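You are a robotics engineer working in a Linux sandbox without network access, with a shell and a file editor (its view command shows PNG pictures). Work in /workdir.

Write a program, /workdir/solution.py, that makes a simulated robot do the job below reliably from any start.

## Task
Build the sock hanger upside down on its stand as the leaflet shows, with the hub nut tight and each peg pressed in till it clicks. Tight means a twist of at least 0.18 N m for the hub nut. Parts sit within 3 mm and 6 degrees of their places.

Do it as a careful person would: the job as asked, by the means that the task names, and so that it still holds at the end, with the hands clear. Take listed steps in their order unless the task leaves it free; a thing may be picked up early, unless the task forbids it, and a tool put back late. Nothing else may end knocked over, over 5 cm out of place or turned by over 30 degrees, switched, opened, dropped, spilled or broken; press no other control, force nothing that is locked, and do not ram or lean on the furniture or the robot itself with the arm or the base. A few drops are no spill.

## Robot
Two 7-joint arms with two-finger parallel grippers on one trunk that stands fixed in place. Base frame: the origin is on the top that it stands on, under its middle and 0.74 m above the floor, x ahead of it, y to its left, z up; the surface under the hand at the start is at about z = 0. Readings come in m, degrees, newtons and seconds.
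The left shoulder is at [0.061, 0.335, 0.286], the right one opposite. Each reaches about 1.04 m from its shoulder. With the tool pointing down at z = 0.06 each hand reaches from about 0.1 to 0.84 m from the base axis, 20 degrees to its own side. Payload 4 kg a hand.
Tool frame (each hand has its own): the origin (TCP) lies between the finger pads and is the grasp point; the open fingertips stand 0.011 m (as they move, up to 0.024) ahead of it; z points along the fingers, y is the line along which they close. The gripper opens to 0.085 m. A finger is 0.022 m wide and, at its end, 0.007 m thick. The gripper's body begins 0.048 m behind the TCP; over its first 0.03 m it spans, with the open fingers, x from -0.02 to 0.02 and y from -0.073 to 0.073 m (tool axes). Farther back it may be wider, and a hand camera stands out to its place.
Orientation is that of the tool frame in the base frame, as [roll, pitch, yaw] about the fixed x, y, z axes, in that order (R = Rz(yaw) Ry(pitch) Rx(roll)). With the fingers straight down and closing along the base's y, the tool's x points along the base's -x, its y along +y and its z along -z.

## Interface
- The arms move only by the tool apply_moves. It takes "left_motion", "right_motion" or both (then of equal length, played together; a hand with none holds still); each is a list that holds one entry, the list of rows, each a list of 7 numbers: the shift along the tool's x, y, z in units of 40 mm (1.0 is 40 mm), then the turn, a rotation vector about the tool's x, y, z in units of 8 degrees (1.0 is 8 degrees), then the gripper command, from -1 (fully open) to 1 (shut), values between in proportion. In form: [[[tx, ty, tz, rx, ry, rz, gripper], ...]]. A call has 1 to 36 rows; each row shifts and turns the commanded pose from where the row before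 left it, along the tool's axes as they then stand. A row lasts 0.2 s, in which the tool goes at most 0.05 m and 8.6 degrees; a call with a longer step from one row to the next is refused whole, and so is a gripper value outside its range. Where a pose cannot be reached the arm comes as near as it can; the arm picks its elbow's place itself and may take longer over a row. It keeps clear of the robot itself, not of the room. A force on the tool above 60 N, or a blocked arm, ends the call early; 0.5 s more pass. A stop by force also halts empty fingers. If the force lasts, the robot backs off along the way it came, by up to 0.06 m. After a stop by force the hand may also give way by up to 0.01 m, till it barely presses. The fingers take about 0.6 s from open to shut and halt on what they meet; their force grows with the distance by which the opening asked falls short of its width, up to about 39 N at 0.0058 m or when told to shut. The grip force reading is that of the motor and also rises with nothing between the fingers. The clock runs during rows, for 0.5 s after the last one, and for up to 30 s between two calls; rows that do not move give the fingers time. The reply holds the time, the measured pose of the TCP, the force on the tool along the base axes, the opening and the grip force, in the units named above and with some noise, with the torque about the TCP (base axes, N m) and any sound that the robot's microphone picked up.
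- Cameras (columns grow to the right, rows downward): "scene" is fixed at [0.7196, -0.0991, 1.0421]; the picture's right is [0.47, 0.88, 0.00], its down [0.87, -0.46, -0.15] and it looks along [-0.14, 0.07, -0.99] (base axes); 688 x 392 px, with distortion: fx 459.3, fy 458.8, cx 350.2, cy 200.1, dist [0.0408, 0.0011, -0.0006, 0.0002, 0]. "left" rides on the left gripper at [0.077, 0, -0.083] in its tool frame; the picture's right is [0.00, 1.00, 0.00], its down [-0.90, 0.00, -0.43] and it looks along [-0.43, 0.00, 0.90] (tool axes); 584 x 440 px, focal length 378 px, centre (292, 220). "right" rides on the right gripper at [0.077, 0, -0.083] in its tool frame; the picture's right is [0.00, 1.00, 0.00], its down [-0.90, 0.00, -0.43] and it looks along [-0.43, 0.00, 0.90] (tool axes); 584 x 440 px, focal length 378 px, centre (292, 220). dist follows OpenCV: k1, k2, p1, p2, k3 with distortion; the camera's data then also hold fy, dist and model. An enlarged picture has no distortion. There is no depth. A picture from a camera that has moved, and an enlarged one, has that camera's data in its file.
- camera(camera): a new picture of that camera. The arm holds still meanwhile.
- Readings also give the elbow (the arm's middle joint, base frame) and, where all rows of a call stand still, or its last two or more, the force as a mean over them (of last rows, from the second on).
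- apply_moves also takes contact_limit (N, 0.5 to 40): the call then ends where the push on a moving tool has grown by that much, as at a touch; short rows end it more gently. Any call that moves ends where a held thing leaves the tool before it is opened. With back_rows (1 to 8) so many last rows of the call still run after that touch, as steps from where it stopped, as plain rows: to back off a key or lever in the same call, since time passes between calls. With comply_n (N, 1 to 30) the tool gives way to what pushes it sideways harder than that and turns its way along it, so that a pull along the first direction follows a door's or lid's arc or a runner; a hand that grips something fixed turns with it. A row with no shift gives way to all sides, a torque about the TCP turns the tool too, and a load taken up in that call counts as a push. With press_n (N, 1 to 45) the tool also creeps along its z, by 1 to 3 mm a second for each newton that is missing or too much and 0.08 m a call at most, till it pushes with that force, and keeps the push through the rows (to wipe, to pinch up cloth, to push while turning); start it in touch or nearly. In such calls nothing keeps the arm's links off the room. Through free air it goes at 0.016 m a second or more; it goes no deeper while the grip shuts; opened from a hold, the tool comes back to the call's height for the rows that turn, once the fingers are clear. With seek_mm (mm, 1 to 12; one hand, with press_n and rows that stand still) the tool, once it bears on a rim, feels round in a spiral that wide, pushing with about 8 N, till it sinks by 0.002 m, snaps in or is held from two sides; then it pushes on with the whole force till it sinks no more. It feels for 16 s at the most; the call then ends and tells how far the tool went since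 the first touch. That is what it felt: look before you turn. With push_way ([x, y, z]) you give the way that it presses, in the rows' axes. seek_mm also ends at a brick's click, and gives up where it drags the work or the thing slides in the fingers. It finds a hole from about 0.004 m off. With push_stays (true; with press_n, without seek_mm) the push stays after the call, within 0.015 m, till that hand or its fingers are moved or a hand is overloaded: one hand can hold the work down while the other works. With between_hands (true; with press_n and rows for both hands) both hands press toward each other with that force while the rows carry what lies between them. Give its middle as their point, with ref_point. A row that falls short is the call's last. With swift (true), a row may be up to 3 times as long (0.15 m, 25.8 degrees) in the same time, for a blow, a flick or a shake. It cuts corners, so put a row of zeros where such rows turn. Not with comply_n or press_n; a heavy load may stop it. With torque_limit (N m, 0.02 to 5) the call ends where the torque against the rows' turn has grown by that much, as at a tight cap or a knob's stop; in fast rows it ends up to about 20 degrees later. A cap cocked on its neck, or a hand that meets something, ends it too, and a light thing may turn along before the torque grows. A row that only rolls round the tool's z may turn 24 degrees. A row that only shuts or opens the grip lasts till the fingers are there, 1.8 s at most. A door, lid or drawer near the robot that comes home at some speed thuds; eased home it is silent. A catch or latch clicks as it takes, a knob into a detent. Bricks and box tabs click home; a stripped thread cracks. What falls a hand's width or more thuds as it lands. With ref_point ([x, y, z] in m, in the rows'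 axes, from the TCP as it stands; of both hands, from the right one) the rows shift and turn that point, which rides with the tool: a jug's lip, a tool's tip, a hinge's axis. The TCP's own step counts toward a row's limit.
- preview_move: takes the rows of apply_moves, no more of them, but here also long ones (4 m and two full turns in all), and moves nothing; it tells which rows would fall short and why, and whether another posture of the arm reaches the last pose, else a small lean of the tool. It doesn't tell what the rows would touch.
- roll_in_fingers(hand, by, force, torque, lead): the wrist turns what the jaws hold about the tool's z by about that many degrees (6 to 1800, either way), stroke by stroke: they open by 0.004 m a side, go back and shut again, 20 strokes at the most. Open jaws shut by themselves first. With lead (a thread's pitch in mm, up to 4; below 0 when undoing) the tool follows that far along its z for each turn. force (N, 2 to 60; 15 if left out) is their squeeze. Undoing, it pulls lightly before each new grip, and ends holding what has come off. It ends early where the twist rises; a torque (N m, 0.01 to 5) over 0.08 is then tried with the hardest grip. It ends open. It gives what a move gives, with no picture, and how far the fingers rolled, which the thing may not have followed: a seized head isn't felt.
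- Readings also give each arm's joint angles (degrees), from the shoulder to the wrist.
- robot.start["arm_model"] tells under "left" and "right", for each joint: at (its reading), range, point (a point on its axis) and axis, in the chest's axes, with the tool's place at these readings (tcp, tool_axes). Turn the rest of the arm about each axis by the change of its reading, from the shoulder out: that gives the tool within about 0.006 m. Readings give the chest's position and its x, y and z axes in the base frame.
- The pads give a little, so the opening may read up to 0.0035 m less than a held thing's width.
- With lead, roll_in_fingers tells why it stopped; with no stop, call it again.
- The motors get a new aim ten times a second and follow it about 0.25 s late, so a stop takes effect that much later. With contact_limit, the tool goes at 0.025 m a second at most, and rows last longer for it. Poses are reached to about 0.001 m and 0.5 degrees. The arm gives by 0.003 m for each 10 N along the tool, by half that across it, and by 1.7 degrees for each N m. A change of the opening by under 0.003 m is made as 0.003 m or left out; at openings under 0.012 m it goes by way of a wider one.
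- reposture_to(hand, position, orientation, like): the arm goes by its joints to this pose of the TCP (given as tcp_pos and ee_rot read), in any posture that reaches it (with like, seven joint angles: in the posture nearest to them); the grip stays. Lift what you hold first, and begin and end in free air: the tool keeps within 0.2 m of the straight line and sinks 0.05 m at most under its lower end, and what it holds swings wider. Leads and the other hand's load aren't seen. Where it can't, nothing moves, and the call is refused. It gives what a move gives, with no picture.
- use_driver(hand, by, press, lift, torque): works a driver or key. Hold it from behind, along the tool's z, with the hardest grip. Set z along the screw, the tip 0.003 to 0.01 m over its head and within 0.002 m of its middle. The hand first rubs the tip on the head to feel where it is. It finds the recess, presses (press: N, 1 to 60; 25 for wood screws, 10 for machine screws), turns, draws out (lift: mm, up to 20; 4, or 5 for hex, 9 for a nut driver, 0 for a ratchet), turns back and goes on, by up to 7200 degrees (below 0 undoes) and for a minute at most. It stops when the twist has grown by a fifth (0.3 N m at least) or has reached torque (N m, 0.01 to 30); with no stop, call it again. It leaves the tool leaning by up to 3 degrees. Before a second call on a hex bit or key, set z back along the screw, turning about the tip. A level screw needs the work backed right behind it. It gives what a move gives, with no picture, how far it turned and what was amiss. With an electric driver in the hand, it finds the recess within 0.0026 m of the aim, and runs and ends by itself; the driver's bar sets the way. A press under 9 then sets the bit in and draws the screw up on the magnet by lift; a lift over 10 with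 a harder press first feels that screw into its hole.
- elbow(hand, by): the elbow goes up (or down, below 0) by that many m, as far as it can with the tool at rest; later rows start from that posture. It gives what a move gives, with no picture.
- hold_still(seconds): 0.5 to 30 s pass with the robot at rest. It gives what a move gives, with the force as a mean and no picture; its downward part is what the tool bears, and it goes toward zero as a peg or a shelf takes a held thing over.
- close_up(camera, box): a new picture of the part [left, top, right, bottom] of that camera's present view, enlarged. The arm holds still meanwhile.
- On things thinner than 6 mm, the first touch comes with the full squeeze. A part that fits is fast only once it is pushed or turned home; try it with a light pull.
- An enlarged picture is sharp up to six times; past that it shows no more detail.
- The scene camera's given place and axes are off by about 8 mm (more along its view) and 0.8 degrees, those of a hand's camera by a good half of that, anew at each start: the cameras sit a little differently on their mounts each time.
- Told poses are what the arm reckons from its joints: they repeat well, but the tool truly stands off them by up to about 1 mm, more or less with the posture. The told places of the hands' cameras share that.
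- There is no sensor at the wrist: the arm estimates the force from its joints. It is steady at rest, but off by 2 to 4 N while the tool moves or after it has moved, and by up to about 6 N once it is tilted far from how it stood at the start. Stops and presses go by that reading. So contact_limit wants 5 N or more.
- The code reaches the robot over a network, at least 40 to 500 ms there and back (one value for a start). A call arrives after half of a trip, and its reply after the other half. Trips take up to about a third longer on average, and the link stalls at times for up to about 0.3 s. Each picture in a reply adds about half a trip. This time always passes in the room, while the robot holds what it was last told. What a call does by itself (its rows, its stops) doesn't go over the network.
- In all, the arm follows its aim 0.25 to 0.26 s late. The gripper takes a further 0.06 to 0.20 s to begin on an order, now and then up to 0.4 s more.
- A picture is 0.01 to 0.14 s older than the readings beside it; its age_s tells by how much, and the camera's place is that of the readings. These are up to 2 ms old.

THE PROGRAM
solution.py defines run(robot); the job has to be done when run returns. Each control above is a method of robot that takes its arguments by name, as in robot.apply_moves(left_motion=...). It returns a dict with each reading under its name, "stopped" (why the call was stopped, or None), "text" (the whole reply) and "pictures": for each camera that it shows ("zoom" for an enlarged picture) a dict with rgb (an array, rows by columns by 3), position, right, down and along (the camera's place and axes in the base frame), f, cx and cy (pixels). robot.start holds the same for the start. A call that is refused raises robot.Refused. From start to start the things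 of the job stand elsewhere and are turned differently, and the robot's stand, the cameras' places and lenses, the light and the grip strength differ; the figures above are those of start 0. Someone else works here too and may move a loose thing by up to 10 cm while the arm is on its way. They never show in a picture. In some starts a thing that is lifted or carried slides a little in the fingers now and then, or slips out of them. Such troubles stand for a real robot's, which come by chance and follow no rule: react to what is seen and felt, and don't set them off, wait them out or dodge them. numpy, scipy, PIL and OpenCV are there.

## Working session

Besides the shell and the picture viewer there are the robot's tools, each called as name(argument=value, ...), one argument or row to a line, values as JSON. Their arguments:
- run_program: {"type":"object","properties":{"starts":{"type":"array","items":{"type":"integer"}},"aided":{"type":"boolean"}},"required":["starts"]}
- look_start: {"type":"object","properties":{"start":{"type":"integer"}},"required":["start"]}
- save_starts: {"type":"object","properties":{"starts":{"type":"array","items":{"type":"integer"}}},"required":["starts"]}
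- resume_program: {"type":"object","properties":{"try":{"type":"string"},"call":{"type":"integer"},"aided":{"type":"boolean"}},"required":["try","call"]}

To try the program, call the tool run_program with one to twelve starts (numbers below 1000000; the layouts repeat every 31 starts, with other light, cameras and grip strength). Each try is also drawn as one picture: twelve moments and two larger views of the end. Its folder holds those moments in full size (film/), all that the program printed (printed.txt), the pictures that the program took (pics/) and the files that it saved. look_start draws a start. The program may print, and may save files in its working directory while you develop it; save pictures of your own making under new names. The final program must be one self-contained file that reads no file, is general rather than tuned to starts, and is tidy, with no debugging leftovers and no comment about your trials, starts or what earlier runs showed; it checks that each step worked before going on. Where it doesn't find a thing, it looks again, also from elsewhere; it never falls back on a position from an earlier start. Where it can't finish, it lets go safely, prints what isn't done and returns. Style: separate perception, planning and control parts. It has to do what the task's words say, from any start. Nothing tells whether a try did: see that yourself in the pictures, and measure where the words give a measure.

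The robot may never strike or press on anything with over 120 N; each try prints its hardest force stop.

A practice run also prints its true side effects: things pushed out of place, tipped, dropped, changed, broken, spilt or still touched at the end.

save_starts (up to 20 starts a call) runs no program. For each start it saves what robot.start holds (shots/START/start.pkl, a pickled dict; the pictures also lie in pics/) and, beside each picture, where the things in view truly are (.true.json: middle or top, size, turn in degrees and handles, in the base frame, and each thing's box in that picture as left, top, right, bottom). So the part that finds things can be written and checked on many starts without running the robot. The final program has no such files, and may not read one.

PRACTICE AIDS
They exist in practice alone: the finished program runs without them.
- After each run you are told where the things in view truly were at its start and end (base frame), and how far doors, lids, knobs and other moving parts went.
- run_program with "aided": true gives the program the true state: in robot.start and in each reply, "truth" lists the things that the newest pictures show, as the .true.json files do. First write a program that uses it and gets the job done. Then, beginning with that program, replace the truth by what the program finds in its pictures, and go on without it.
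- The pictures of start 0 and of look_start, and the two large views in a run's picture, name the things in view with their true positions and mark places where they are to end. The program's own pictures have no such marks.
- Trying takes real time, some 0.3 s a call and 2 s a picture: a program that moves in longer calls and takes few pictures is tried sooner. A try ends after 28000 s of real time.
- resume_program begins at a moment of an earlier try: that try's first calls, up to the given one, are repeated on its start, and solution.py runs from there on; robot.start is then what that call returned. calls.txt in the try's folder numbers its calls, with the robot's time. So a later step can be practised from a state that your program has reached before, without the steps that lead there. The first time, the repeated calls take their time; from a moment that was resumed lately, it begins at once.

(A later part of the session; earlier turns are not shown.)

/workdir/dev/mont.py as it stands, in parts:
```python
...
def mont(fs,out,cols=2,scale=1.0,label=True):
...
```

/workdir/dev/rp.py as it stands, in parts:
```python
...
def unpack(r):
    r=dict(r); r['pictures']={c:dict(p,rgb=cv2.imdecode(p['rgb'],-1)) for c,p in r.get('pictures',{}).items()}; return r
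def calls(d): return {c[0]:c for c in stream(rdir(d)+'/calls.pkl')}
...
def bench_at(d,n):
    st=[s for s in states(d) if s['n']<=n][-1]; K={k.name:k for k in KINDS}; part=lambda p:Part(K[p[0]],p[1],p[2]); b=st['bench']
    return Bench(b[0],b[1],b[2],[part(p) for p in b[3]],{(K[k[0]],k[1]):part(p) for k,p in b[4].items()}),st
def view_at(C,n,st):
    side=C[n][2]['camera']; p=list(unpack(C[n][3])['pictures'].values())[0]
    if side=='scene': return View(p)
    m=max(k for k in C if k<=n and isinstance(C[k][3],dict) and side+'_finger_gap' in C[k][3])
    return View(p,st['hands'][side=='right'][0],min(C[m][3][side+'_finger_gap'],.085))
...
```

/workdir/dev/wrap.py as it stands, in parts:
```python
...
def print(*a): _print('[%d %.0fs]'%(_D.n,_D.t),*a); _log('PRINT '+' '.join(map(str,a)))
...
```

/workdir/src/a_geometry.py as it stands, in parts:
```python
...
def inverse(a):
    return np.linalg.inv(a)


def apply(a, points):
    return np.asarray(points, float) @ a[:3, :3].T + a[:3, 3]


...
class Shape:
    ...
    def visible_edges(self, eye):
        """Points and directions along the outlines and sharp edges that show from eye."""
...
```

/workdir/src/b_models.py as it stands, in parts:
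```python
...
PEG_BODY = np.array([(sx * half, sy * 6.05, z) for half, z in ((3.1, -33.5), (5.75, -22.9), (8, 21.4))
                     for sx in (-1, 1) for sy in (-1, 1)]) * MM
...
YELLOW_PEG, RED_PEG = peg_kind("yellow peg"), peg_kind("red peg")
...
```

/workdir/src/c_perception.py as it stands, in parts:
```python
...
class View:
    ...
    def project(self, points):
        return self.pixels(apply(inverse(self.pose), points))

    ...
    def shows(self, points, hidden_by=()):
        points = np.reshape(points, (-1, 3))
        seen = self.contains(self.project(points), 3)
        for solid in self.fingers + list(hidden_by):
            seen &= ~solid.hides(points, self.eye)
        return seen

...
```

run_program(
  starts=[1,6,0,9,2,5],
)

```text
start 1: the program ran to its end; ended at 1293 s after 679 calls; force stops 0; side effects: none; picture: runs/019_start1/film.png
truly, at the start (base frame, m): hanger arm middle [0.613, -0.28, 0.018], turned -45.0 degrees; hanger arm middle [0.541, -0.194, 0.018], turned -174.0 degrees; hanger arm middle [0.487, -0.315, 0.018], turned 85.0 degrees; hanger arm middle [0.349, -0.192, 0.018], turned -79.0 degrees; swivel peg middle [0.654, 0.303, 0.019], turned -166.0 degrees; swivel peg middle [0.525, 0.213, 0.019], turned 2.0 degrees; swivel peg middle [0.625, -0.067, 0.019], turned -111.0 degrees; swivel peg middle [0.539, 0.068, 0.019], turned 19.0 degrees; swivel peg middle [0.436, 0.116, 0.019], turned -23.0 degrees; swivel peg middle [0.427, 0.31, 0.019], turned -116.0 degrees; swivel peg middle [0.541, 0.139, 0.019], turned -11.0 degrees; swivel peg middle [0.305, 0.272, 0.007], turned -56.0 degrees; hub nut middle [0.681, 0.15, 0.019], turned 6.0 degrees; sock hanger leaflet middle [0.206, -0.04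, 0.133], turned 88.0 degrees; hanger hub middle [0.505, -0.01, 0.055], turned 135.0 degrees; hanger work board middle [0.505, -0.01, 0.038], turned 90.0 degrees
truly, at the end (base frame, m): hanger arm middle [0.454, -0.061, 0.082], turned -135.0 degrees; hanger arm middle [0.454, 0.039, 0.082], turned 136.0 degrees; hanger arm middle [0.556, -0.061, 0.082], turned -45.0 degrees; hanger arm middle [0.555, 0.04, 0.082], turned 45.0 degrees; swivel peg middle [0.554, 0.038, 0.113], turned -135.0 degrees; swivel peg middle [0.421, 0.071, 0.113], turned 135.0 degrees; swivel peg middle [0.457, -0.059, 0.113], turned -135.0 degrees; swivel peg middle [0.59, 0.074, 0.113], turned 45.0 degrees; swivel peg middle [0.458, 0.028, 0.114], turned 138.0 degrees; swivel peg middle [0.59, -0.094, 0.113], turned 136.0 degrees; swivel peg middle [0.554, -0.059, 0.113], turned 135.0 degrees; swivel peg middle [0.42, -0.096, 0.113], turned -135.0 degrees; hub nut middle [0.505, -0.011, 0.098], turned -95.0 degrees
[37 70s] Trying again: the red peg slipped out of the left hand.
[51 94s] Trying again: the fingers missed the red peg.
[71 133s] Trying again: the fingers missed the red peg.
[81 152s] Trying again: the red peg is not where it was seen.
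[97 187s] Trying again: the fingers missed the red peg.
[117 223s] Trying again: the fingers missed the red peg.
[153 280s] Fitted arm 1 of 4.
[172 308s] Fitted arm 2 of 4.
[190 338s] Fitted arm 3 of 4.
[210 373s] Fitted arm 4 of 4.
[221 388s] Trying again: the hub nut needs another grip.
[246 473s] Fitted hub nut 1 of 1.
[262 592s] The hub nut is tight.
[310 660s] Fitted yellow peg 1 of 4.
[341 712s] Fitted yellow peg 2 of 4.
[369 754s] Fitted yellow peg 3 of 4.
[402 805s] Fitted yellow peg 4 of 4.
[414 825s] Trying again: the red peg needs another grip.
[449 885s] Fitted red peg 1 of 4.
[463 912s] Trying again: the fingers missed the red peg.
[494 962s] Fitted red peg 2 of 4.
[517 994s] Trying again: the red peg had to be drawn clear first.
[526 1014s] Trying again: the red peg had to be drawn clear first.
[555 1055s] Fitted red peg 3 of 4.
[566 1076s] Trying again: the red peg had to be drawn clear first.
[574 1097s] Trying again: the right hand was held up.
[587 1121s] Trying again: the right hand finds no grasp on the red peg.
[593 1143s] Trying again: the red peg has moved.
[606 1166s] Trying again: the fingers missed the red peg.
[626 1213s] Trying again: the red peg had to be drawn clear first.
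[663 1273s] Fitted red peg 4 of 4.
[677 1289s] The yellow peg 1 could not be confirmed in the last picture.
[679 1293s] The sock hanger is built.
calls 679, t 1293, cpu 182

start 6: the program ran to its end; ended at 974 s after 507 calls; force stops 0; side effects: none; picture: runs/019_start6/film.png
truly, at the start (base frame, m): hanger arm middle [0.616, -0.274, 0.018], turned 130.0 degrees; hanger arm middle [0.595, -0.007, 0.018], turned -84.0 degrees; hanger arm middle [0.556, -0.13, 0.018], turned 6.0 degrees; hanger arm middle [0.455, -0.31, 0.018], turned 51.0 degrees; swivel peg middle [0.475, 0.146, 0.019], turned -15.0 degrees; swivel peg middle [0.565, 0.297, 0.019], turned -88.0 degrees; swivel peg middle [0.557, 0.143, 0.019], turned -10.0 degrees; swivel peg middle [0.699, 0.17, 0.008], turned 4.0 degrees; swivel peg middle [0.627, 0.218, 0.019], turned 17.0 degrees; swivel peg middle [0.348, 0.25, 0.019], turned -150.0 degrees; swivel peg middle [0.374, -0.07, 0.019], turned -97.0 degrees; swivel peg middle [0.41, 0.292, 0.019], turned 85.0 degrees; hub nut middle [0.676, -0.103, 0.021], turned -152.0 degrees; sock hanger leaflet middle [0.199, -0.038, 0.133], turned 88.0 degrees; hanger hub middle [0.505, -0.01, 0.055], turned 135.0 degrees; hanger work board middle [0.505, -0.01, 0.038], turned 90.0 degrees
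truly, at the end (base frame, m): hanger arm middle [0.556, -0.06, 0.082], turned -44.0 degrees; hanger arm middle [0.455, -0.061, 0.082], turned -134.0 degrees; hanger arm middle [0.454, 0.04, 0.082], turned 136.0 degrees; hanger arm middle [0.554, 0.041, 0.082], turned 46.0 degrees; swivel peg middle [0.552, 0.038, 0.113], turned -133.0 degrees; swivel peg middle [0.423, -0.094, 0.113], turned 46.0 degrees; swivel peg middle [0.456, 0.037, 0.113], turned 136.0 degrees; swivel peg middle [0.587, 0.074, 0.113], turned 46.0 degrees; swivel peg middle [0.554, -0.058, 0.113], turned 136.0 degrees; swivel peg middle [0.421, 0.071, 0.113], turned -44.0 degrees; swivel peg middle [0.457, -0.059, 0.113], turned -133.0 degrees; swivel peg middle [0.59, -0.092, 0.113], turned 135.0 degrees; hub nut middle [0.505, -0.01, 0.098], turned 138.0 degrees
[89 171s] Fitted arm 1 of 4.
[100 185s] Trying again: the arm needs another grip.
[124 223s] Fitted arm 2 of 4.
[142 250s] Fitted arm 3 of 4.
[160 279s] Fitted arm 4 of 4.
[172 299s] Trying again: the hub nut needs another grip.
[199 387s] Fitted hub nut 1 of 1.
[218 511s] The hub nut is tight.
[258 575s] Fitted yellow peg 1 of 4.
[291 629s] Fitted yellow peg 2 of 4.
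[324 684s] Fitted yellow peg 3 of 4.
[355 733s] Fitted yellow peg 4 of 4.
[383 777s] Fitted red peg 1 of 4.
[396 797s] Trying again: the red peg has slid too far to be passed over.
[431 854s] Fitted red peg 2 of 4.
[461 905s] Fitted red peg 3 of 4.
[502 966s] Fitted red peg 4 of 4.
[507 974s] The sock hanger is built.
calls 507, t 974, cpu 67

start 0: the program ran to its end; ended at 1382 s after 632 calls; force stops 0; side effects: none; picture: runs/019_start0/film.png
truly, at the start (base frame, m): hanger arm middle [0.545, -0.253, 0.018], turned 148.0 degrees; hanger arm middle [0.696, -0.295, 0.006], turned 90.0 degrees; hanger arm middle [0.518, -0.334, 0.018], turned 3.0 degrees; hanger arm middle [0.393, -0.223, 0.018], turned 177.0 degrees; swivel peg middle [0.36, 0.069, 0.019], turned -81.0 degrees; swivel peg middle [0.66, -0.051, 0.019], turned 19.0 degrees; swivel peg middle [0.645, 0.133, 0.019], turned -51.0 degrees; swivel peg middle [0.432, -0.066, 0.019], turned 123.0 degrees; swivel peg middle [0.529, -0.036, 0.019], turned 40.0 degrees; swivel peg middle [0.519, 0.234, 0.019], turned 173.0 degrees; swivel peg middle [0.555, 0.194, 0.019], turned -135.0 degrees; swivel peg middle [0.371, 0.168, 0.019], turned 178.0 degrees; hub nut middle [0.658, -0.16, 0.023], turned -112.0 degrees; hanger hub middle [0.505, -0.11, 0.055], turned 135.0 degrees; hanger work board middle [0.505, -0.11, 0.038], turned 90.0 degrees; sock hanger leaflet middle [0.176, -0.018, 0.133], turned 91.0 degrees
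truly, at the end (base frame, m): hanger arm middle [0.455, -0.059, 0.082], turned 135.0 degrees; hanger arm middle [0.556, -0.16, 0.082], turned -44.0 degrees; hanger arm middle [0.455, -0.16, 0.082], turned -134.0 degrees; hanger arm middle [0.555, -0.059, 0.082], turned 45.0 degrees; swivel peg middle [0.553, -0.061, 0.113], turned -134.0 degrees; swivel peg middle [0.588, -0.025, 0.113], turned -134.0 degrees; swivel peg middle [0.554, -0.158, 0.113], turned -45.0 degrees; swivel peg middle [0.59, -0.192, 0.113], turned -44.0 degrees; swivel peg middle [0.458, -0.062, 0.113], turned -44.0 degrees; swivel peg middle [0.423, -0.193, 0.113], turned -135.0 degrees; swivel peg middle [0.459, -0.157, 0.113], turned -134.0 degrees; swivel peg middle [0.423, -0.028, 0.113], turned 135.0 degrees; hub nut middle [0.505, -0.109, 0.098], turned -169.0 degrees; hanger hub middle [0.505, -0.109, 0.055], turned 135.0 degrees
[38 71s] Trying again: the red peg had to be drawn clear first.
[98 161s] Fitted arm 1 of 4.
[117 189s] Fitted arm 2 of 4.
[134 216s] Fitted arm 3 of 4.
[154 245s] Fitted arm 4 of 4.
[177 321s] Fitted hub nut 1 of 1.
[194 440s] The hub nut is tight.
[239 498s] Undoing the nut: arm 3 lies upside down.
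[362 901s] Fitted hub nut 1 of 1.
[379 1020s] The hub nut is tight.
[421 1078s] Fitted yellow peg 1 of 4.
[451 1119s] Fitted yellow peg 2 of 4.
[480 1161s] Fitted yellow peg 3 of 4.
[510 1204s] Fitted yellow peg 4 of 4.
[539 1247s] Fitted red peg 1 of 4.
[567 1289s] Fitted red peg 2 of 4.
[595 1330s] Fitted red peg 3 of 4.
[626 1372s] Fitted red peg 4 of 4.
[632 1382s] The sock hanger is built.
calls 632, t 1382, cpu 75

start 9: the program ran to its end; ended at 838 s after 495 calls; force stops 0; side effects: none; picture: runs/019_start9/film.png
truly, at the start (base frame, m): hanger arm middle [0.618, -0.117, 0.018], turned 101.0 degrees; hanger arm middle [0.401, -0.249, 0.018], turned -110.0 degrees; hanger arm middle [0.508, -0.147, 0.018], turned -74.0 degrees; hanger arm middle [0.383, -0.113, 0.018], turned 167.0 degrees; swivel peg middle [0.611, 0.141, 0.019], turned -147.0 degrees; swivel peg middle [0.646, 0.297, 0.019], turned 134.0 degrees; swivel peg middle [0.569, 0.273, 0.019], turned 159.0 degrees; swivel peg middle [0.564, -0.093, 0.019], turned -50.0 degrees; swivel peg middle [0.355, 0.226, 0.019], turned -98.0 degrees; swivel peg middle [0.489, 0.315, 0.019], turned 89.0 degrees; swivel peg middle [0.524, 0.27, 0.019], turned -21.0 degrees; swivel peg middle [0.405, 0.309, 0.019], turned -115.0 degrees; hub nut middle [0.642, 0.058, 0.023], turned 103.0 degrees; hanger hub middle [0.505, -0.01, 0.055], turned 135.0 degrees; sock hanger leaflet middle [0.186, 0.04, 0.133], turned 86.0 degrees; hanger work board middle [0.505, -0.01, 0.038], turned 90.0 degrees
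truly, at the end (base frame, m): hanger arm middle [0.453, 0.039, 0.082], turned 136.0 degrees; hanger arm middle [0.555, -0.061, 0.082], turned -45.0 degrees; hanger arm middle [0.554, 0.04, 0.082], turned 46.0 degrees; hanger arm middle [0.455, -0.062, 0.082], turned -134.0 degrees; swivel peg middle [0.554, 0.041, 0.114], turned -134.0 degrees; swivel peg middle [0.423, -0.096, 0.113], turned 47.0 degrees; swivel peg middle [0.456, 0.037, 0.113], turned 136.0 degrees; swivel peg middle [0.421, 0.07, 0.113], turned 136.0 degrees; swivel peg middle [0.552, -0.059, 0.113], turned -45.0 degrees; swivel peg middle [0.588, 0.075, 0.113], turned 45.0 degrees; swivel peg middle [0.458, -0.06, 0.113], turned 47.0 degrees; swivel peg middle [0.588, -0.094, 0.113], turned 135.0 degrees; hub nut middle [0.505, -0.011, 0.098], turned 9.0 degrees
[81 129s] Fitted arm 1 of 4.
[99 156s] Fitted arm 2 of 4.
[120 184s] Fitted arm 3 of 4.
[137 207s] Fitted arm 4 of 4.
[188 320s] Fitted hub nut 1 of 1.
[204 436s] The hub nut is tight.
[257 504s] Fitted yellow peg 1 of 4.
[284 548s] Fitted yellow peg 2 of 4.
[333 611s] Fitted yellow peg 3 of 4.
[367 656s] Fitted yellow peg 4 of 4.
[397 698s] Fitted red peg 1 of 4.
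[428 744s] Fitted red peg 2 of 4.
[460 789s] Fitted red peg 3 of 4.
[489 830s] Fitted red peg 4 of 4.
[493 834s] The yellow peg 4 could not be confirmed in the last picture.
[495 838s] The sock hanger is built.
calls 495, t 838, cpu 80

start 2: the program ran to its end; ended at 1759 s after 900 calls; force stops 0; side effects: none; picture: runs/019_start2/film.png
truly, at the start (base frame, m): hanger arm middle [0.691, -0.117, 0.018], turned 112.0 degrees; hanger arm middle [0.6, -0.071, 0.018], turned 51.0 degrees; hanger arm middle [0.714, 0.003, 0.018], turned -13.0 degrees; hanger arm middle [0.615, -0.181, 0.018], turned 163.0 degrees; swivel peg middle [0.269, 0.016, 0.019], turned -43.0 degrees; swivel peg middle [0.373, 0.305, 0.019], turned -139.0 degrees; swivel peg middle [0.427, 0.03, 0.019], turned -32.0 degrees; swivel peg middle [0.364, 0.062, 0.019], turned -151.0 degrees; swivel peg middle [0.523, 0.135, 0.019], turned -12.0 degrees; swivel peg middle [0.307, 0.205, 0.019], turned -178.0 degrees; swivel peg middle [0.437, 0.133, 0.019], turned -3.0 degrees; swivel peg middle [0.154, 0.052, 0.007], turned 72.0 degrees; hub nut middle [0.608, 0.103, 0.023], turned 146.0 degrees; sock hanger leaflet middle [0.351, -0.282, 0.133], turned 128.0 degrees; hanger hub middle [0.506, -0.003, 0.055], turned -180.0 degrees; hanger work board middle [0.506, -0.003, 0.038], turned 135.0 degrees
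truly, at the end (base frame, m): hanger arm middle [0.576, -0.004, 0.082], turned -1.0 degrees; hanger arm middle [0.434, -0.002, 0.082], turned 180.0 degrees; hanger arm middle [0.506, 0.069, 0.082], turned 89.0 degrees; hanger arm middle [0.505, -0.074, 0.082], turned -90.0 degrees; swivel peg middle [0.576, -0.004, 0.113], turned -180.0 degrees; swivel peg middle [0.373, 0.305, 0.019], turned -139.0 degrees; swivel peg middle [0.484, -0.045, 0.02], turned 15.0 degrees; swivel peg middle [0.364, 0.062, 0.019], turned -151.0 degrees; swivel peg middle [0.439, -0.002, 0.113], turned 180.0 degrees; swivel peg middle [0.308, 0.205, 0.019], turned -178.0 degrees; swivel peg middle [0.505, -0.071, 0.113], turned -90.0 degrees; swivel peg middle [0.154, 0.052, 0.007], turned 72.0 degrees; hub nut middle [0.505, -0.003, 0.098], turned 69.0 degrees; sock hanger leaflet middle [0.351, -0.282, 0.133], turned 128.0 degrees
[34 72s] Trying again: the yellow peg slipped out of the left hand.
[60 124s] Trying again: the right hand finds no grasp on the yellow peg.
[69 148s] Trying again: the yellow peg is not where it was seen.
[101 215s] Fitted arm 1 of 4.
[121 243s] Fitted arm 2 of 4.
[141 278s] Fitted arm 3 of 4.
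[161 314s] Fitted arm 4 of 4.
[184 396s] Fitted hub nut 1 of 1.
[200 520s] The hub nut is tight.
[244 590s] Fitted yellow peg 1 of 4.
[277 648s] Fitted yellow peg 2 of 4.
[315 710s] Fitted yellow peg 3 of 4.
[324 736s] Trying again: the yellow peg has moved.
[328 744s] Trying again: the yellow peg is not where it was seen.
[362 805s] Trying again: no loose yellow peg was found.
[393 858s] Trying again: no loose yellow peg was found.
[424 913s] Trying again: no loose yellow peg was found.
[455 971s] Trying again: no loose yellow peg was found.
[486 1026s] Trying again: no loose yellow peg was found.
[517 1082s] Trying again: no loose yellow peg was found.
[549 1139s] Trying again: no loose yellow peg was found.
[581 1194s] Trying again: no loose yellow peg was found.
[613 1251s] Trying again: no loose yellow peg was found.
[646 1308s] Trying again: no loose yellow peg was found.
[679 1364s] Trying again: no loose yellow peg was found.
[710 1419s] Trying again: no loose yellow peg was found.
[741 1474s] Trying again: no loose yellow peg was found.
[772 1530s] Trying again: no loose yellow peg was found.
[804 1586s] Trying again: no loose yellow peg was found.
[835 1641s] Trying again: no loose yellow peg was found.
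[866 1697s] Trying again: no loose yellow peg was found.
[897 1750s] Trying again: no loose yellow peg was found.
[897 1750s] Stopped because no loose yellow peg was found.
[900 1759s] Not done: fit 1 x yellow peg, fit 4 x red peg.
calls 900, t 1759, cpu 312

start 5: the program ran to its end; ended at 796 s after 464 calls; force stops 0; side effects: none; picture: runs/019_start5/film.png
truly, at the start (base frame, m): hanger arm middle [0.616, -0.299, 0.018], turned -125.0 degrees; hanger arm middle [0.646, -0.12, 0.018], turned -84.0 degrees; hanger arm middle [0.43, -0.298, 0.018], turned -89.0 degrees; hanger arm middle [0.491, -0.137, 0.018], turned 74.0 degrees; swivel peg middle [0.355, 0.17, 0.019], turned 85.0 degrees; swivel peg middle [0.61, 0.267, 0.019], turned -166.0 degrees; swivel peg middle [0.651, 0.148, 0.019], turned -64.0 degrees; swivel peg middle [0.49, 0.203, 0.019], turned 11.0 degrees; swivel peg middle [0.581, 0.113, 0.019], turned -40.0 degrees; swivel peg middle [0.315, 0.255, 0.007], turned 134.0 degrees; swivel peg middle [0.422, -0.065, 0.019], turned -130.0 degrees; swivel peg middle [0.514, 0.275, 0.019], turned 166.0 degrees; hub nut middle [0.408, 0.113, 0.023], turned -173.0 degrees; hanger hub middle [0.505, -0.01, 0.055], turned 135.0 degrees; hanger work board middle [0.505, -0.01, 0.038], turned 90.0 degrees; sock hanger leaflet middle [0.192, -0.031, 0.133], turned 96.0 degrees
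truly, at the end (base frame, m): hanger arm middle [0.555, -0.06, 0.082], turned -45.0 degrees; hanger arm middle [0.453, -0.06, 0.082], turned -135.0 degrees; hanger arm middle [0.555, 0.041, 0.082], turned 45.0 degrees; hanger arm middle [0.454, 0.041, 0.082], turned 136.0 degrees; swivel peg middle [0.552, 0.038, 0.113], turned -134.0 degrees; swivel peg middle [0.421, -0.094, 0.113], turned 44.0 degrees; swivel peg middle [0.456, -0.057, 0.113], turned -135.0 degrees; swivel peg middle [0.42, 0.073, 0.113], turned 137.0 degrees; swivel peg middle [0.552, -0.058, 0.113], turned 135.0 degrees; swivel peg middle [0.589, 0.074, 0.113], turned -136.0 degrees; swivel peg middle [0.456, 0.038, 0.113], turned 137.0 degrees; swivel peg middle [0.588, -0.093, 0.113], turned 135.0 degrees; hub nut middle [0.504, -0.01, 0.098], turned 138.0 degrees
[83 132s] Fitted arm 1 of 4.
[104 159s] Fitted arm 2 of 4.
[121 181s] Fitted arm 3 of 4.
[138 204s] Fitted arm 4 of 4.
[157 275s] Fitted hub nut 1 of 1.
[175 396s] The hub nut is tight.
[218 453s] Fitted yellow peg 1 of 4.
[247 495s] Fitted yellow peg 2 of 4.
[279 541s] Fitted yellow peg 3 of 4.
[310 581s] Fitted yellow peg 4 of 4.
[320 596s] Trying again: the red peg needs another grip.
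[353 645s] Fitted red peg 1 of 4.
[395 702s] Fitted red peg 2 of 4.
[428 748s] Fitted red peg 3 of 4.
[458 788s] Fitted red peg 4 of 4.
[464 796s] The sock hanger is built.
calls 464, t 796, cpu 63
```

```bash
cd /workdir/dev; ls ../runs/019_start1/film | head -30; python - <<'E'
from rp import *
for d in ('019_start1','019_start9'):
    C=calls(d); print([n for n in C if C[n][1] in('camera','close_up')][-4:])
C=calls('019_start1'); n=[n for n in C if C[n][1] in('camera','close_up')][-1]
a=unpack(C[n][3])['pictures']; a=list(a.values())[0]['rgb'][:,:,::-1]
C=calls('019_start9'); n=[n for n in C if C[n][1] in('camera','close_up')][-1]
b=unpack(C[n][3])['pictures']; b=list(b.values())[0]['rgb'][:,:,::-1]
cv2.imwrite('/workdir/pics/m.png',cv2.resize(np.hstack([a,b]),None,fx=1.3,fy=1.3))
E
```

```text
00_0s.png
01_30s.png
02_83s.png
03_124s.png
04_183s.png
05_283s.png
06_393s.png
07_727s.png
08_848s.png
09_991s.png
10_1162s.png
11_1293s.png
[663, 665, 675, 677]
[480, 489, 491, 493]
```

View /workdir/pics/m.png

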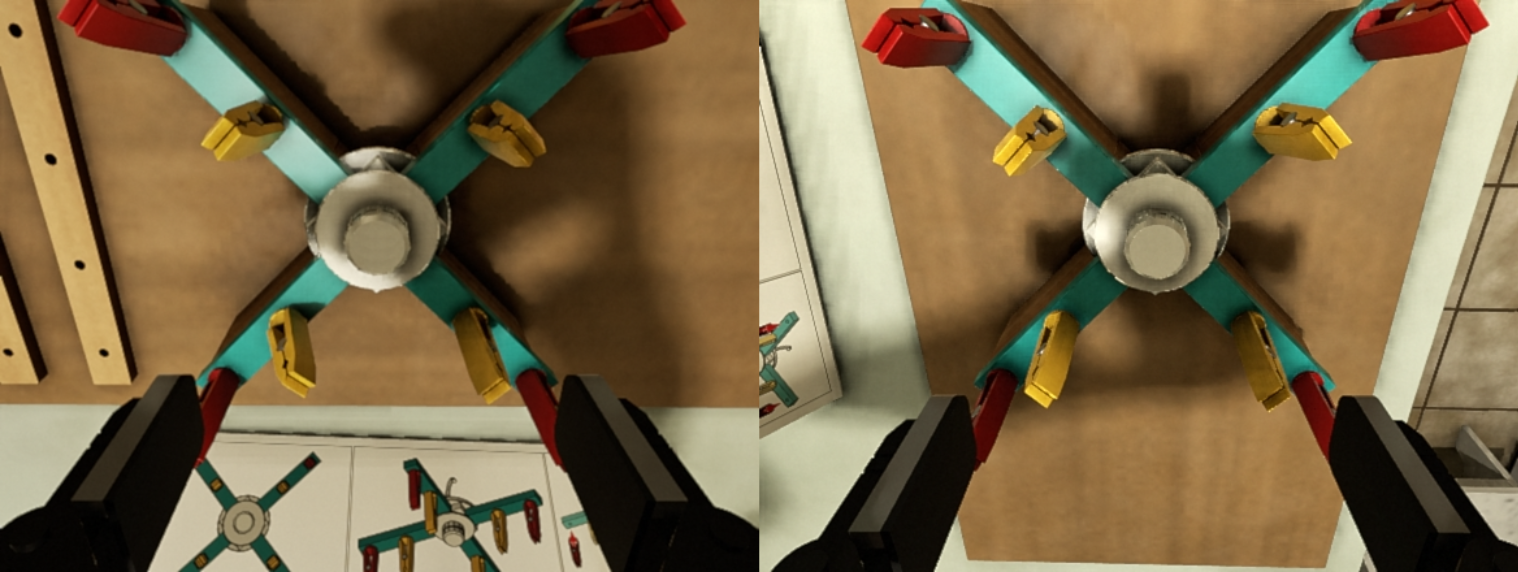

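```bash
cd /workdir/dev; grep -n "press_peg (" ../runs/019_start9/trace.txt ../runs/019_start1/trace.txt | cut -c1-130; ./tr 019_start9 352 368 200 | grep -v "fit_pose"
```

```text
../runs/019_start9/trace.txt:572:247  493.6  press_peg (right, 0, <455.7 38.3 145.1 y135.0 t2>)
../runs/019_start9/trace.txt:638:277  540.7  press_peg (right, 1, <457.8 -59.1 146.0 y45.5 t1>)
../runs/019_start9/trace.txt:701:305  581.1  press_peg (left, 2, <551.0 -57.9 141.3 y-45.2 t2>)
../runs/019_start9/trace.txt:790:353  641.5  press_peg (right, 3, <553.5 39.8 144.9 y45.2 t7>)
../runs/019_start9/trace.txt:863:389  689.9  press_peg (left, 0, <422.0 70.6 143.6 y-44.8 t1>)
../runs/019_start9/trace.txt:927:418  733.6  press_peg (right, 1, <422.5 -93.8 144.7 y45.8 t1>)
../runs/019_start9/trace.txt:995:450  779.0  press_peg (right, 2, <585.6 -94.4 144.1 y134.5 t0>)
../runs/019_start9/trace.txt:1060:480  821.6  press_peg (right, 3, <587.6 73.7 146.4 y45.3 t1>)
../runs/019_start1/trace.txt:855:301  649.7  press_peg (left, 0, <457.1 36.5 147.8 y-44.0 t0>)
../runs/019_start1/trace.txt:921:332  701.3  press_peg (left, 1, <455.7 -58.3 141.8 y-134.3 t0>)
../runs/019_start1/trace.txt:986:361  745.1  press_peg (right, 2, <553.9 -57.8 153.8 y-44.0 t1>)
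../runs/019_start1/trace.txt:1052:392  793.5  press_peg (right, 3, <552.4 36.3 146.2 y45.5 t2>)
../runs/019_start1/trace.txt:1153:439  873.2  press_peg (right, 0, <419.6 69.8 149.9 y-43.2 t1>)
../runs/019_start1/trace.txt:1248:485  952.1  press_peg (left, 1, <422.1 -95.7 145.3 y46.7 t4>)
../runs/019_start1/trace.txt:1383:547 1045.2  press_peg (right, 2, <589.4 -94.5 144.4 y134.9 t2>)
../runs/019_start1/trace.txt:1618:652 1260.5  press_peg (right, 3, <583.0 78.3 146.8 y49.0 t1>)
352 641.5 # R mv18 +4.2s <550.9 39.0 176.8 y44.9 t0> g12.1 F[0, 1, 0] q52,51,37,59,-28,79,24 
353 641.5 # close_up right box=(132, 126, 471, 382)
353 641.5 fit_load -> (Load(yellow peg [2.1, 0.1, 33.0, 0.8, 6.9, -0.1] w12), 0.7283)
353 641.5 line_up -> <553.5 39.8 144.9 y45.2 t7>
353 641.5 press_peg (right, 3, <553.5 39.8 144.9 y45.2 t7>)
353 641.5 find_hole (right, <553.5 39.8 144.9 y45.2 t7>, <552.6 38.2 112.0 y45.4 t0>)
354 642.6 # R mv2 +1.1s <552.2 40.6 161.0 y45.4 t7> g12.1 F[1, 2, 1] q50,57,37,47,-27,89,21 
355 643.5 # R mv2 +0.9s <553.4 40.0 161.0 y45.4 t7> g12.1 F[0, 3, 0] q50,57,37,47,-27,89,21 
356 644.8 # R mv2 cl=6 +1.3s <553.3 40.0 154.3 y45.4 t7> g12.1 F[1, 2, 2] q50,58,36,47,-27,88,21 stopped=stopped in row 1 (right hand): the force on the tool changed by as much as was asked; the comma
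356 644.8 feel -> 0.01847
357 645.8 # R mv2 +1.0s <552.9 38.6 160.9 y44.9 t7> g12.1 F[0, 1, -1] q50,57,36,48,-27,88,21 
358 647.0 # R mv2 cl=6 +1.2s <551.9 38.8 154.7 y44.9 t7> g12.1 F[0, 1, 1] q50,57,36,49,-27,87,21 stopped=stopped in row 1 (right hand): the force on the tool changed by as much as was asked; the comma
358 647.0 feel -> 0.01887
359 648.0 # R mv2 +1.0s <555.1 40.8 160.7 y45.4 t7> g12.1 F[0, 1, 1] q49,58,36,46,-27,90,21 
360 649.0 # R mv2 +1.0s <554.2 40.9 160.7 y45.4 t7> g12.1 F[0, 1, 0] q50,57,36,47,-27,89,21 
361 650.3 # R mv2 cl=6 +1.3s <554.9 41.1 153.0 y45.4 t7> g12.1 F[-1, 3, 1] q50,58,35,47,-26,88,21 stopped=stopped in row 1 (right hand): the force on the tool changed by as much as was asked; the comm
361 650.3 feel -> 0.01717
361 650.3 find_hole -> 0.008073
362 652.4 # R mv8 press_n=36 push_way=(0.1167, -0.0104, 0.9931) +2.1s <556.0 41.8 145.5 y45.5 t6> g12.1 F[-7, -4, 36] q50,58,35,49,-26,86,21 heard=snap
363 653.2 # R mv1 +0.8s <555.3 41.6 145.9 y45.5 t6> g12.1 F[-2, 2, 10] q50,58,34,48,-26,86,21 
364 653.9 # R mv1 +0.7s <555.2 41.4 145.9 y45.5 t6> g12.1 F[0, 3, 3] q50,58,34,49,-26,86,21 
364 653.9 press -> True
365 654.9 # R mv1 +1.0s <554.7 40.5 144.9 y45.0 t7> g25.6 F[0, 2, 0] q50,58,35,48,-26,87,20 
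366 655.8 # R mv2 +0.9s <552.9 39.5 186.1 y45.0 t7> g25.6 F[0, 2, 0] q49,56,34,44,-25,92,19 
367 655.8 # close_up right box=(158, 96, 434, 303)
367 655.8 peg_height -> -0.001086
367 655.8 press_peg -> True
367 655.8 PRINT Fitted yellow peg 4 of 4.
367 655.8 fit (red peg, 0)
367 655.8 inspect (right, red<582.8 -270.0 18.1 y179.9 t87> s1.00)
368 659.0 # R mv11 +3.2s <582.5 -271.0 138.3 y-0.2 t0> g85.1 F[-1, 2, 1] q32,44,45,85,-32,65,19 
```

```bash
cd /workdir/dev; ./tr 019_start1 299 310 150 | grep -v "fit_pose"; python - <<'E'
from rp import *
C=calls('019_start1'); print([(n,C[n][1][:3],C[n][2]['camera'][0]) for n in C if C[n][1] in('camera','close_up') and n>300])
E
```

```text
299 644.6 # R mv14 +3.7s <449.2 -420.7 330.6 y39.8 t0> g25.9 q-46,17,-44,87,12,81,41 
299 644.6 line_up (left, 0)
300 649.7 # L mv21 +5.1s <456.5 37.4 181.0 y-44.4 t0> g12.2 F[-2, 0, 1] q36,31,-1,88,0,60,8 
301 649.7 # close_up left box=(133, 122, 462, 370)
301 649.7 fit_load -> (Load(yellow peg [-1.8, -1.0, 36.5, 0.3, -0.0, -0.2] w12), 0.8001)
301 649.7 line_up -> <457.1 36.5 147.8 y-44.0 t0>
301 649.7 press_peg (left, 0, <457.1 36.5 147.8 y-44.0 t0>)
301 649.7 find_hole (left, <457.1 36.5 147.8 y-44.0 t0>, <456.4 38.4 111.2 y136.2 t0>)
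302 651.1 # L mv2 +1.4s <456.3 36.9 164.2 y-44.3 t0> g12.2 F[-2, 0, 1] q36,32,-1,90,0,58,8 
303 652.2 # L mv2 +1.1s <456.8 37.0 163.8 y-43.8 t0> g12.2 F[-2, 0, 1] q36,33,-1,90,0,58,7 
304 653.7 # L mv2 cl=6 +1.5s <457.1 36.6 154.7 y-43.8 t0> g12.2 F[-2, -1, 1] q36,33,-1,90,0,56,7 stopped=stopped in row 1 (left hand): the force on th
304 653.7 feel -> 0.01605
304 653.7 find_hole -> 0.00695
305 656.0 # L mv8 press_n=36 push_way=(0, -0.001745, 1) +2.3s <459.2 34.7 148.0 y-43.8 t1> g12.2 F[-8, 4, 35] q36,34,-1,91,0,55,7 heard=snap
306 656.9 # L mv1 +0.9s <458.6 35.3 148.5 y-43.8 t0> g12.2 F[-1, 0, 4] q36,34,-1,91,0,55,7 
307 657.7 # L mv1 +0.8s <458.2 35.5 148.5 y-43.8 t1> g12.2 F[0, -2, 1] q36,34,-1,91,0,55,7 
307 657.7 press -> True
308 658.8 # L mv1 +1.1s <456.9 36.0 148.5 y-43.8 t0> g25.9 F[-2, -1, 1] q36,34,-1,91,0,55,7 
309 660.1 # L mv2 +1.3s <456.2 37.8 186.1 y-44.3 t1> g25.9 F[-2, 0, 1] q35,31,-1,87,0,62,8 
310 660.1 # close_up left box=(166, 115, 425, 310)
310 660.1 peg_height -> -0.003028
310 660.1 press_peg -> True
310 660.1 PRINT Fitted yellow peg 1 of 4.
310 660.1 fit (yellow peg, 1)
[(301, 'clo', 'l'), (310, 'clo', 'l'), (314, 'cam', 'r'), (315, 'clo', 'r'), (317, 'clo', 'r'), (324, 'clo', 'r'), (332, 'clo', 'l'), (341, 'clo', 'l'), (343, 'cam', 'l'), (344, 'clo', 'l'), (346, 'clo', 'l'), (353, 'clo', 'l'), (361, 'clo', 'r'), (369, 'clo', 'r'), (372, 'cam', 'l'), (373, 'clo', 'l'), (375, 'clo', 'l'), (383, 'clo', 'l'), (392, 'clo', 'r'), (402, 'clo', 'r'), (405, 'cam', 'l'), (406, 'clo', 'l'), (408, 'clo', 'l'), (420, 'cam', 'l'), (421, 'clo', 'l'), (423, 'clo', 'l'), (431, 'clo', 'l'), (439, 'clo', 'r'), (449, 'clo', 'r'), (453, 'cam', 'l'), (454, 'clo', 'l'), (456, 'clo', 'l'), (466, 'cam', 'r'), (467, 'clo', 'r'), (469, 'clo', 'r'), (477, 'clo', 'r'), (485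, 'clo', 'l'), (494, 'clo', 'l'), (496, 'cam', 'l'), (507, 'cam', 'l'), (509, 'cam', 'l'), (510, 'clo', 'l'), (519, 'cam', 'l'), (520, 'clo', 'l'), (529, 'cam', 'l'), (530, 'clo', 'l'), (532, 'clo', 'l'), (539, 'clo', 'l'), (547, 'clo', 'r'), (555, 'clo', 'r'), (558, 'cam', 'l'), (559, 'clo', 'l'), (569, 'cam', 'r'), (570, 'clo', 'r'), (577, 'cam', 's'), (580, 'cam', 'r'), (582, 'cam', 'r'), (584, 'cam', 'r'), (586, 'cam', 'r'), (587, 'clo', 'r'), (590, 'cam', 'l'), (591, 'clo', 'l'), (593, 'clo', 'l'), (596, 'cam', 'r'), (597, 'clo', 'r'), (599, 'clo', 'r'), (614, 'cam', 'r'), (617, 'cam', 'r'), (619, 'cam', 'r'), (620, 'clo', 'r'), (630, 'cam', 'l'), (632, 'cam', 'l'), (633, 'clo', 'l'), (635, 'clo', 'l'), (643, 'clo', 'l'), (652, 'clo', 'r'), (663, 'clo', 'r'), (665, 'cam', 'r'), (675, 'cam', 'r'), (677, 'cam', 'r')]
```

```bash
cd /workdir/dev; python - <<'E'
from rp import *
C=calls('019_start1'); b,st=bench_at('019_start1',670)
P=b.fitted[YELLOW_PEG,0].pose
ims=[]
for n in C:
    if n>300 and C[n][1] in('camera','close_up') and C[n][2]['camera']!='scene':
        v=view_at(C,n,st); pts=apply(P,PEG_BODY)
        if v.shows(pts).all():
            px=v.project(pts); c=px.mean(0); h=max(np.ptp(px,axis=0).max()*.8,30)
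            im=v.tones.astype(np.uint8)[:,:,::-1].copy(); s=100/h
            M=np.array([[s,0,100-s*c[0]],[0,s,100-s*c[1]]]); im=cv2.warpAffine(im,M,(200,200),flags=cv2.INTER_CUBIC)
            e,_=YELLOW_PEG.shape.visible_edges(apply(inverse(P),v.eye))
            for p in v.project(apply(P,e))[::2]: cv2.circle(im,tuple((M@[*p,1]).round().astype(int)),1,(255,0,255),-1)
            cv2.putText(im,str(n),(2,14),0,.5,(255,255,255),1); ims.append(im)
print(len(ims)); mont(ims[:28],'/workdir/pics/m.png',7,1)
E
```

```text
15
```

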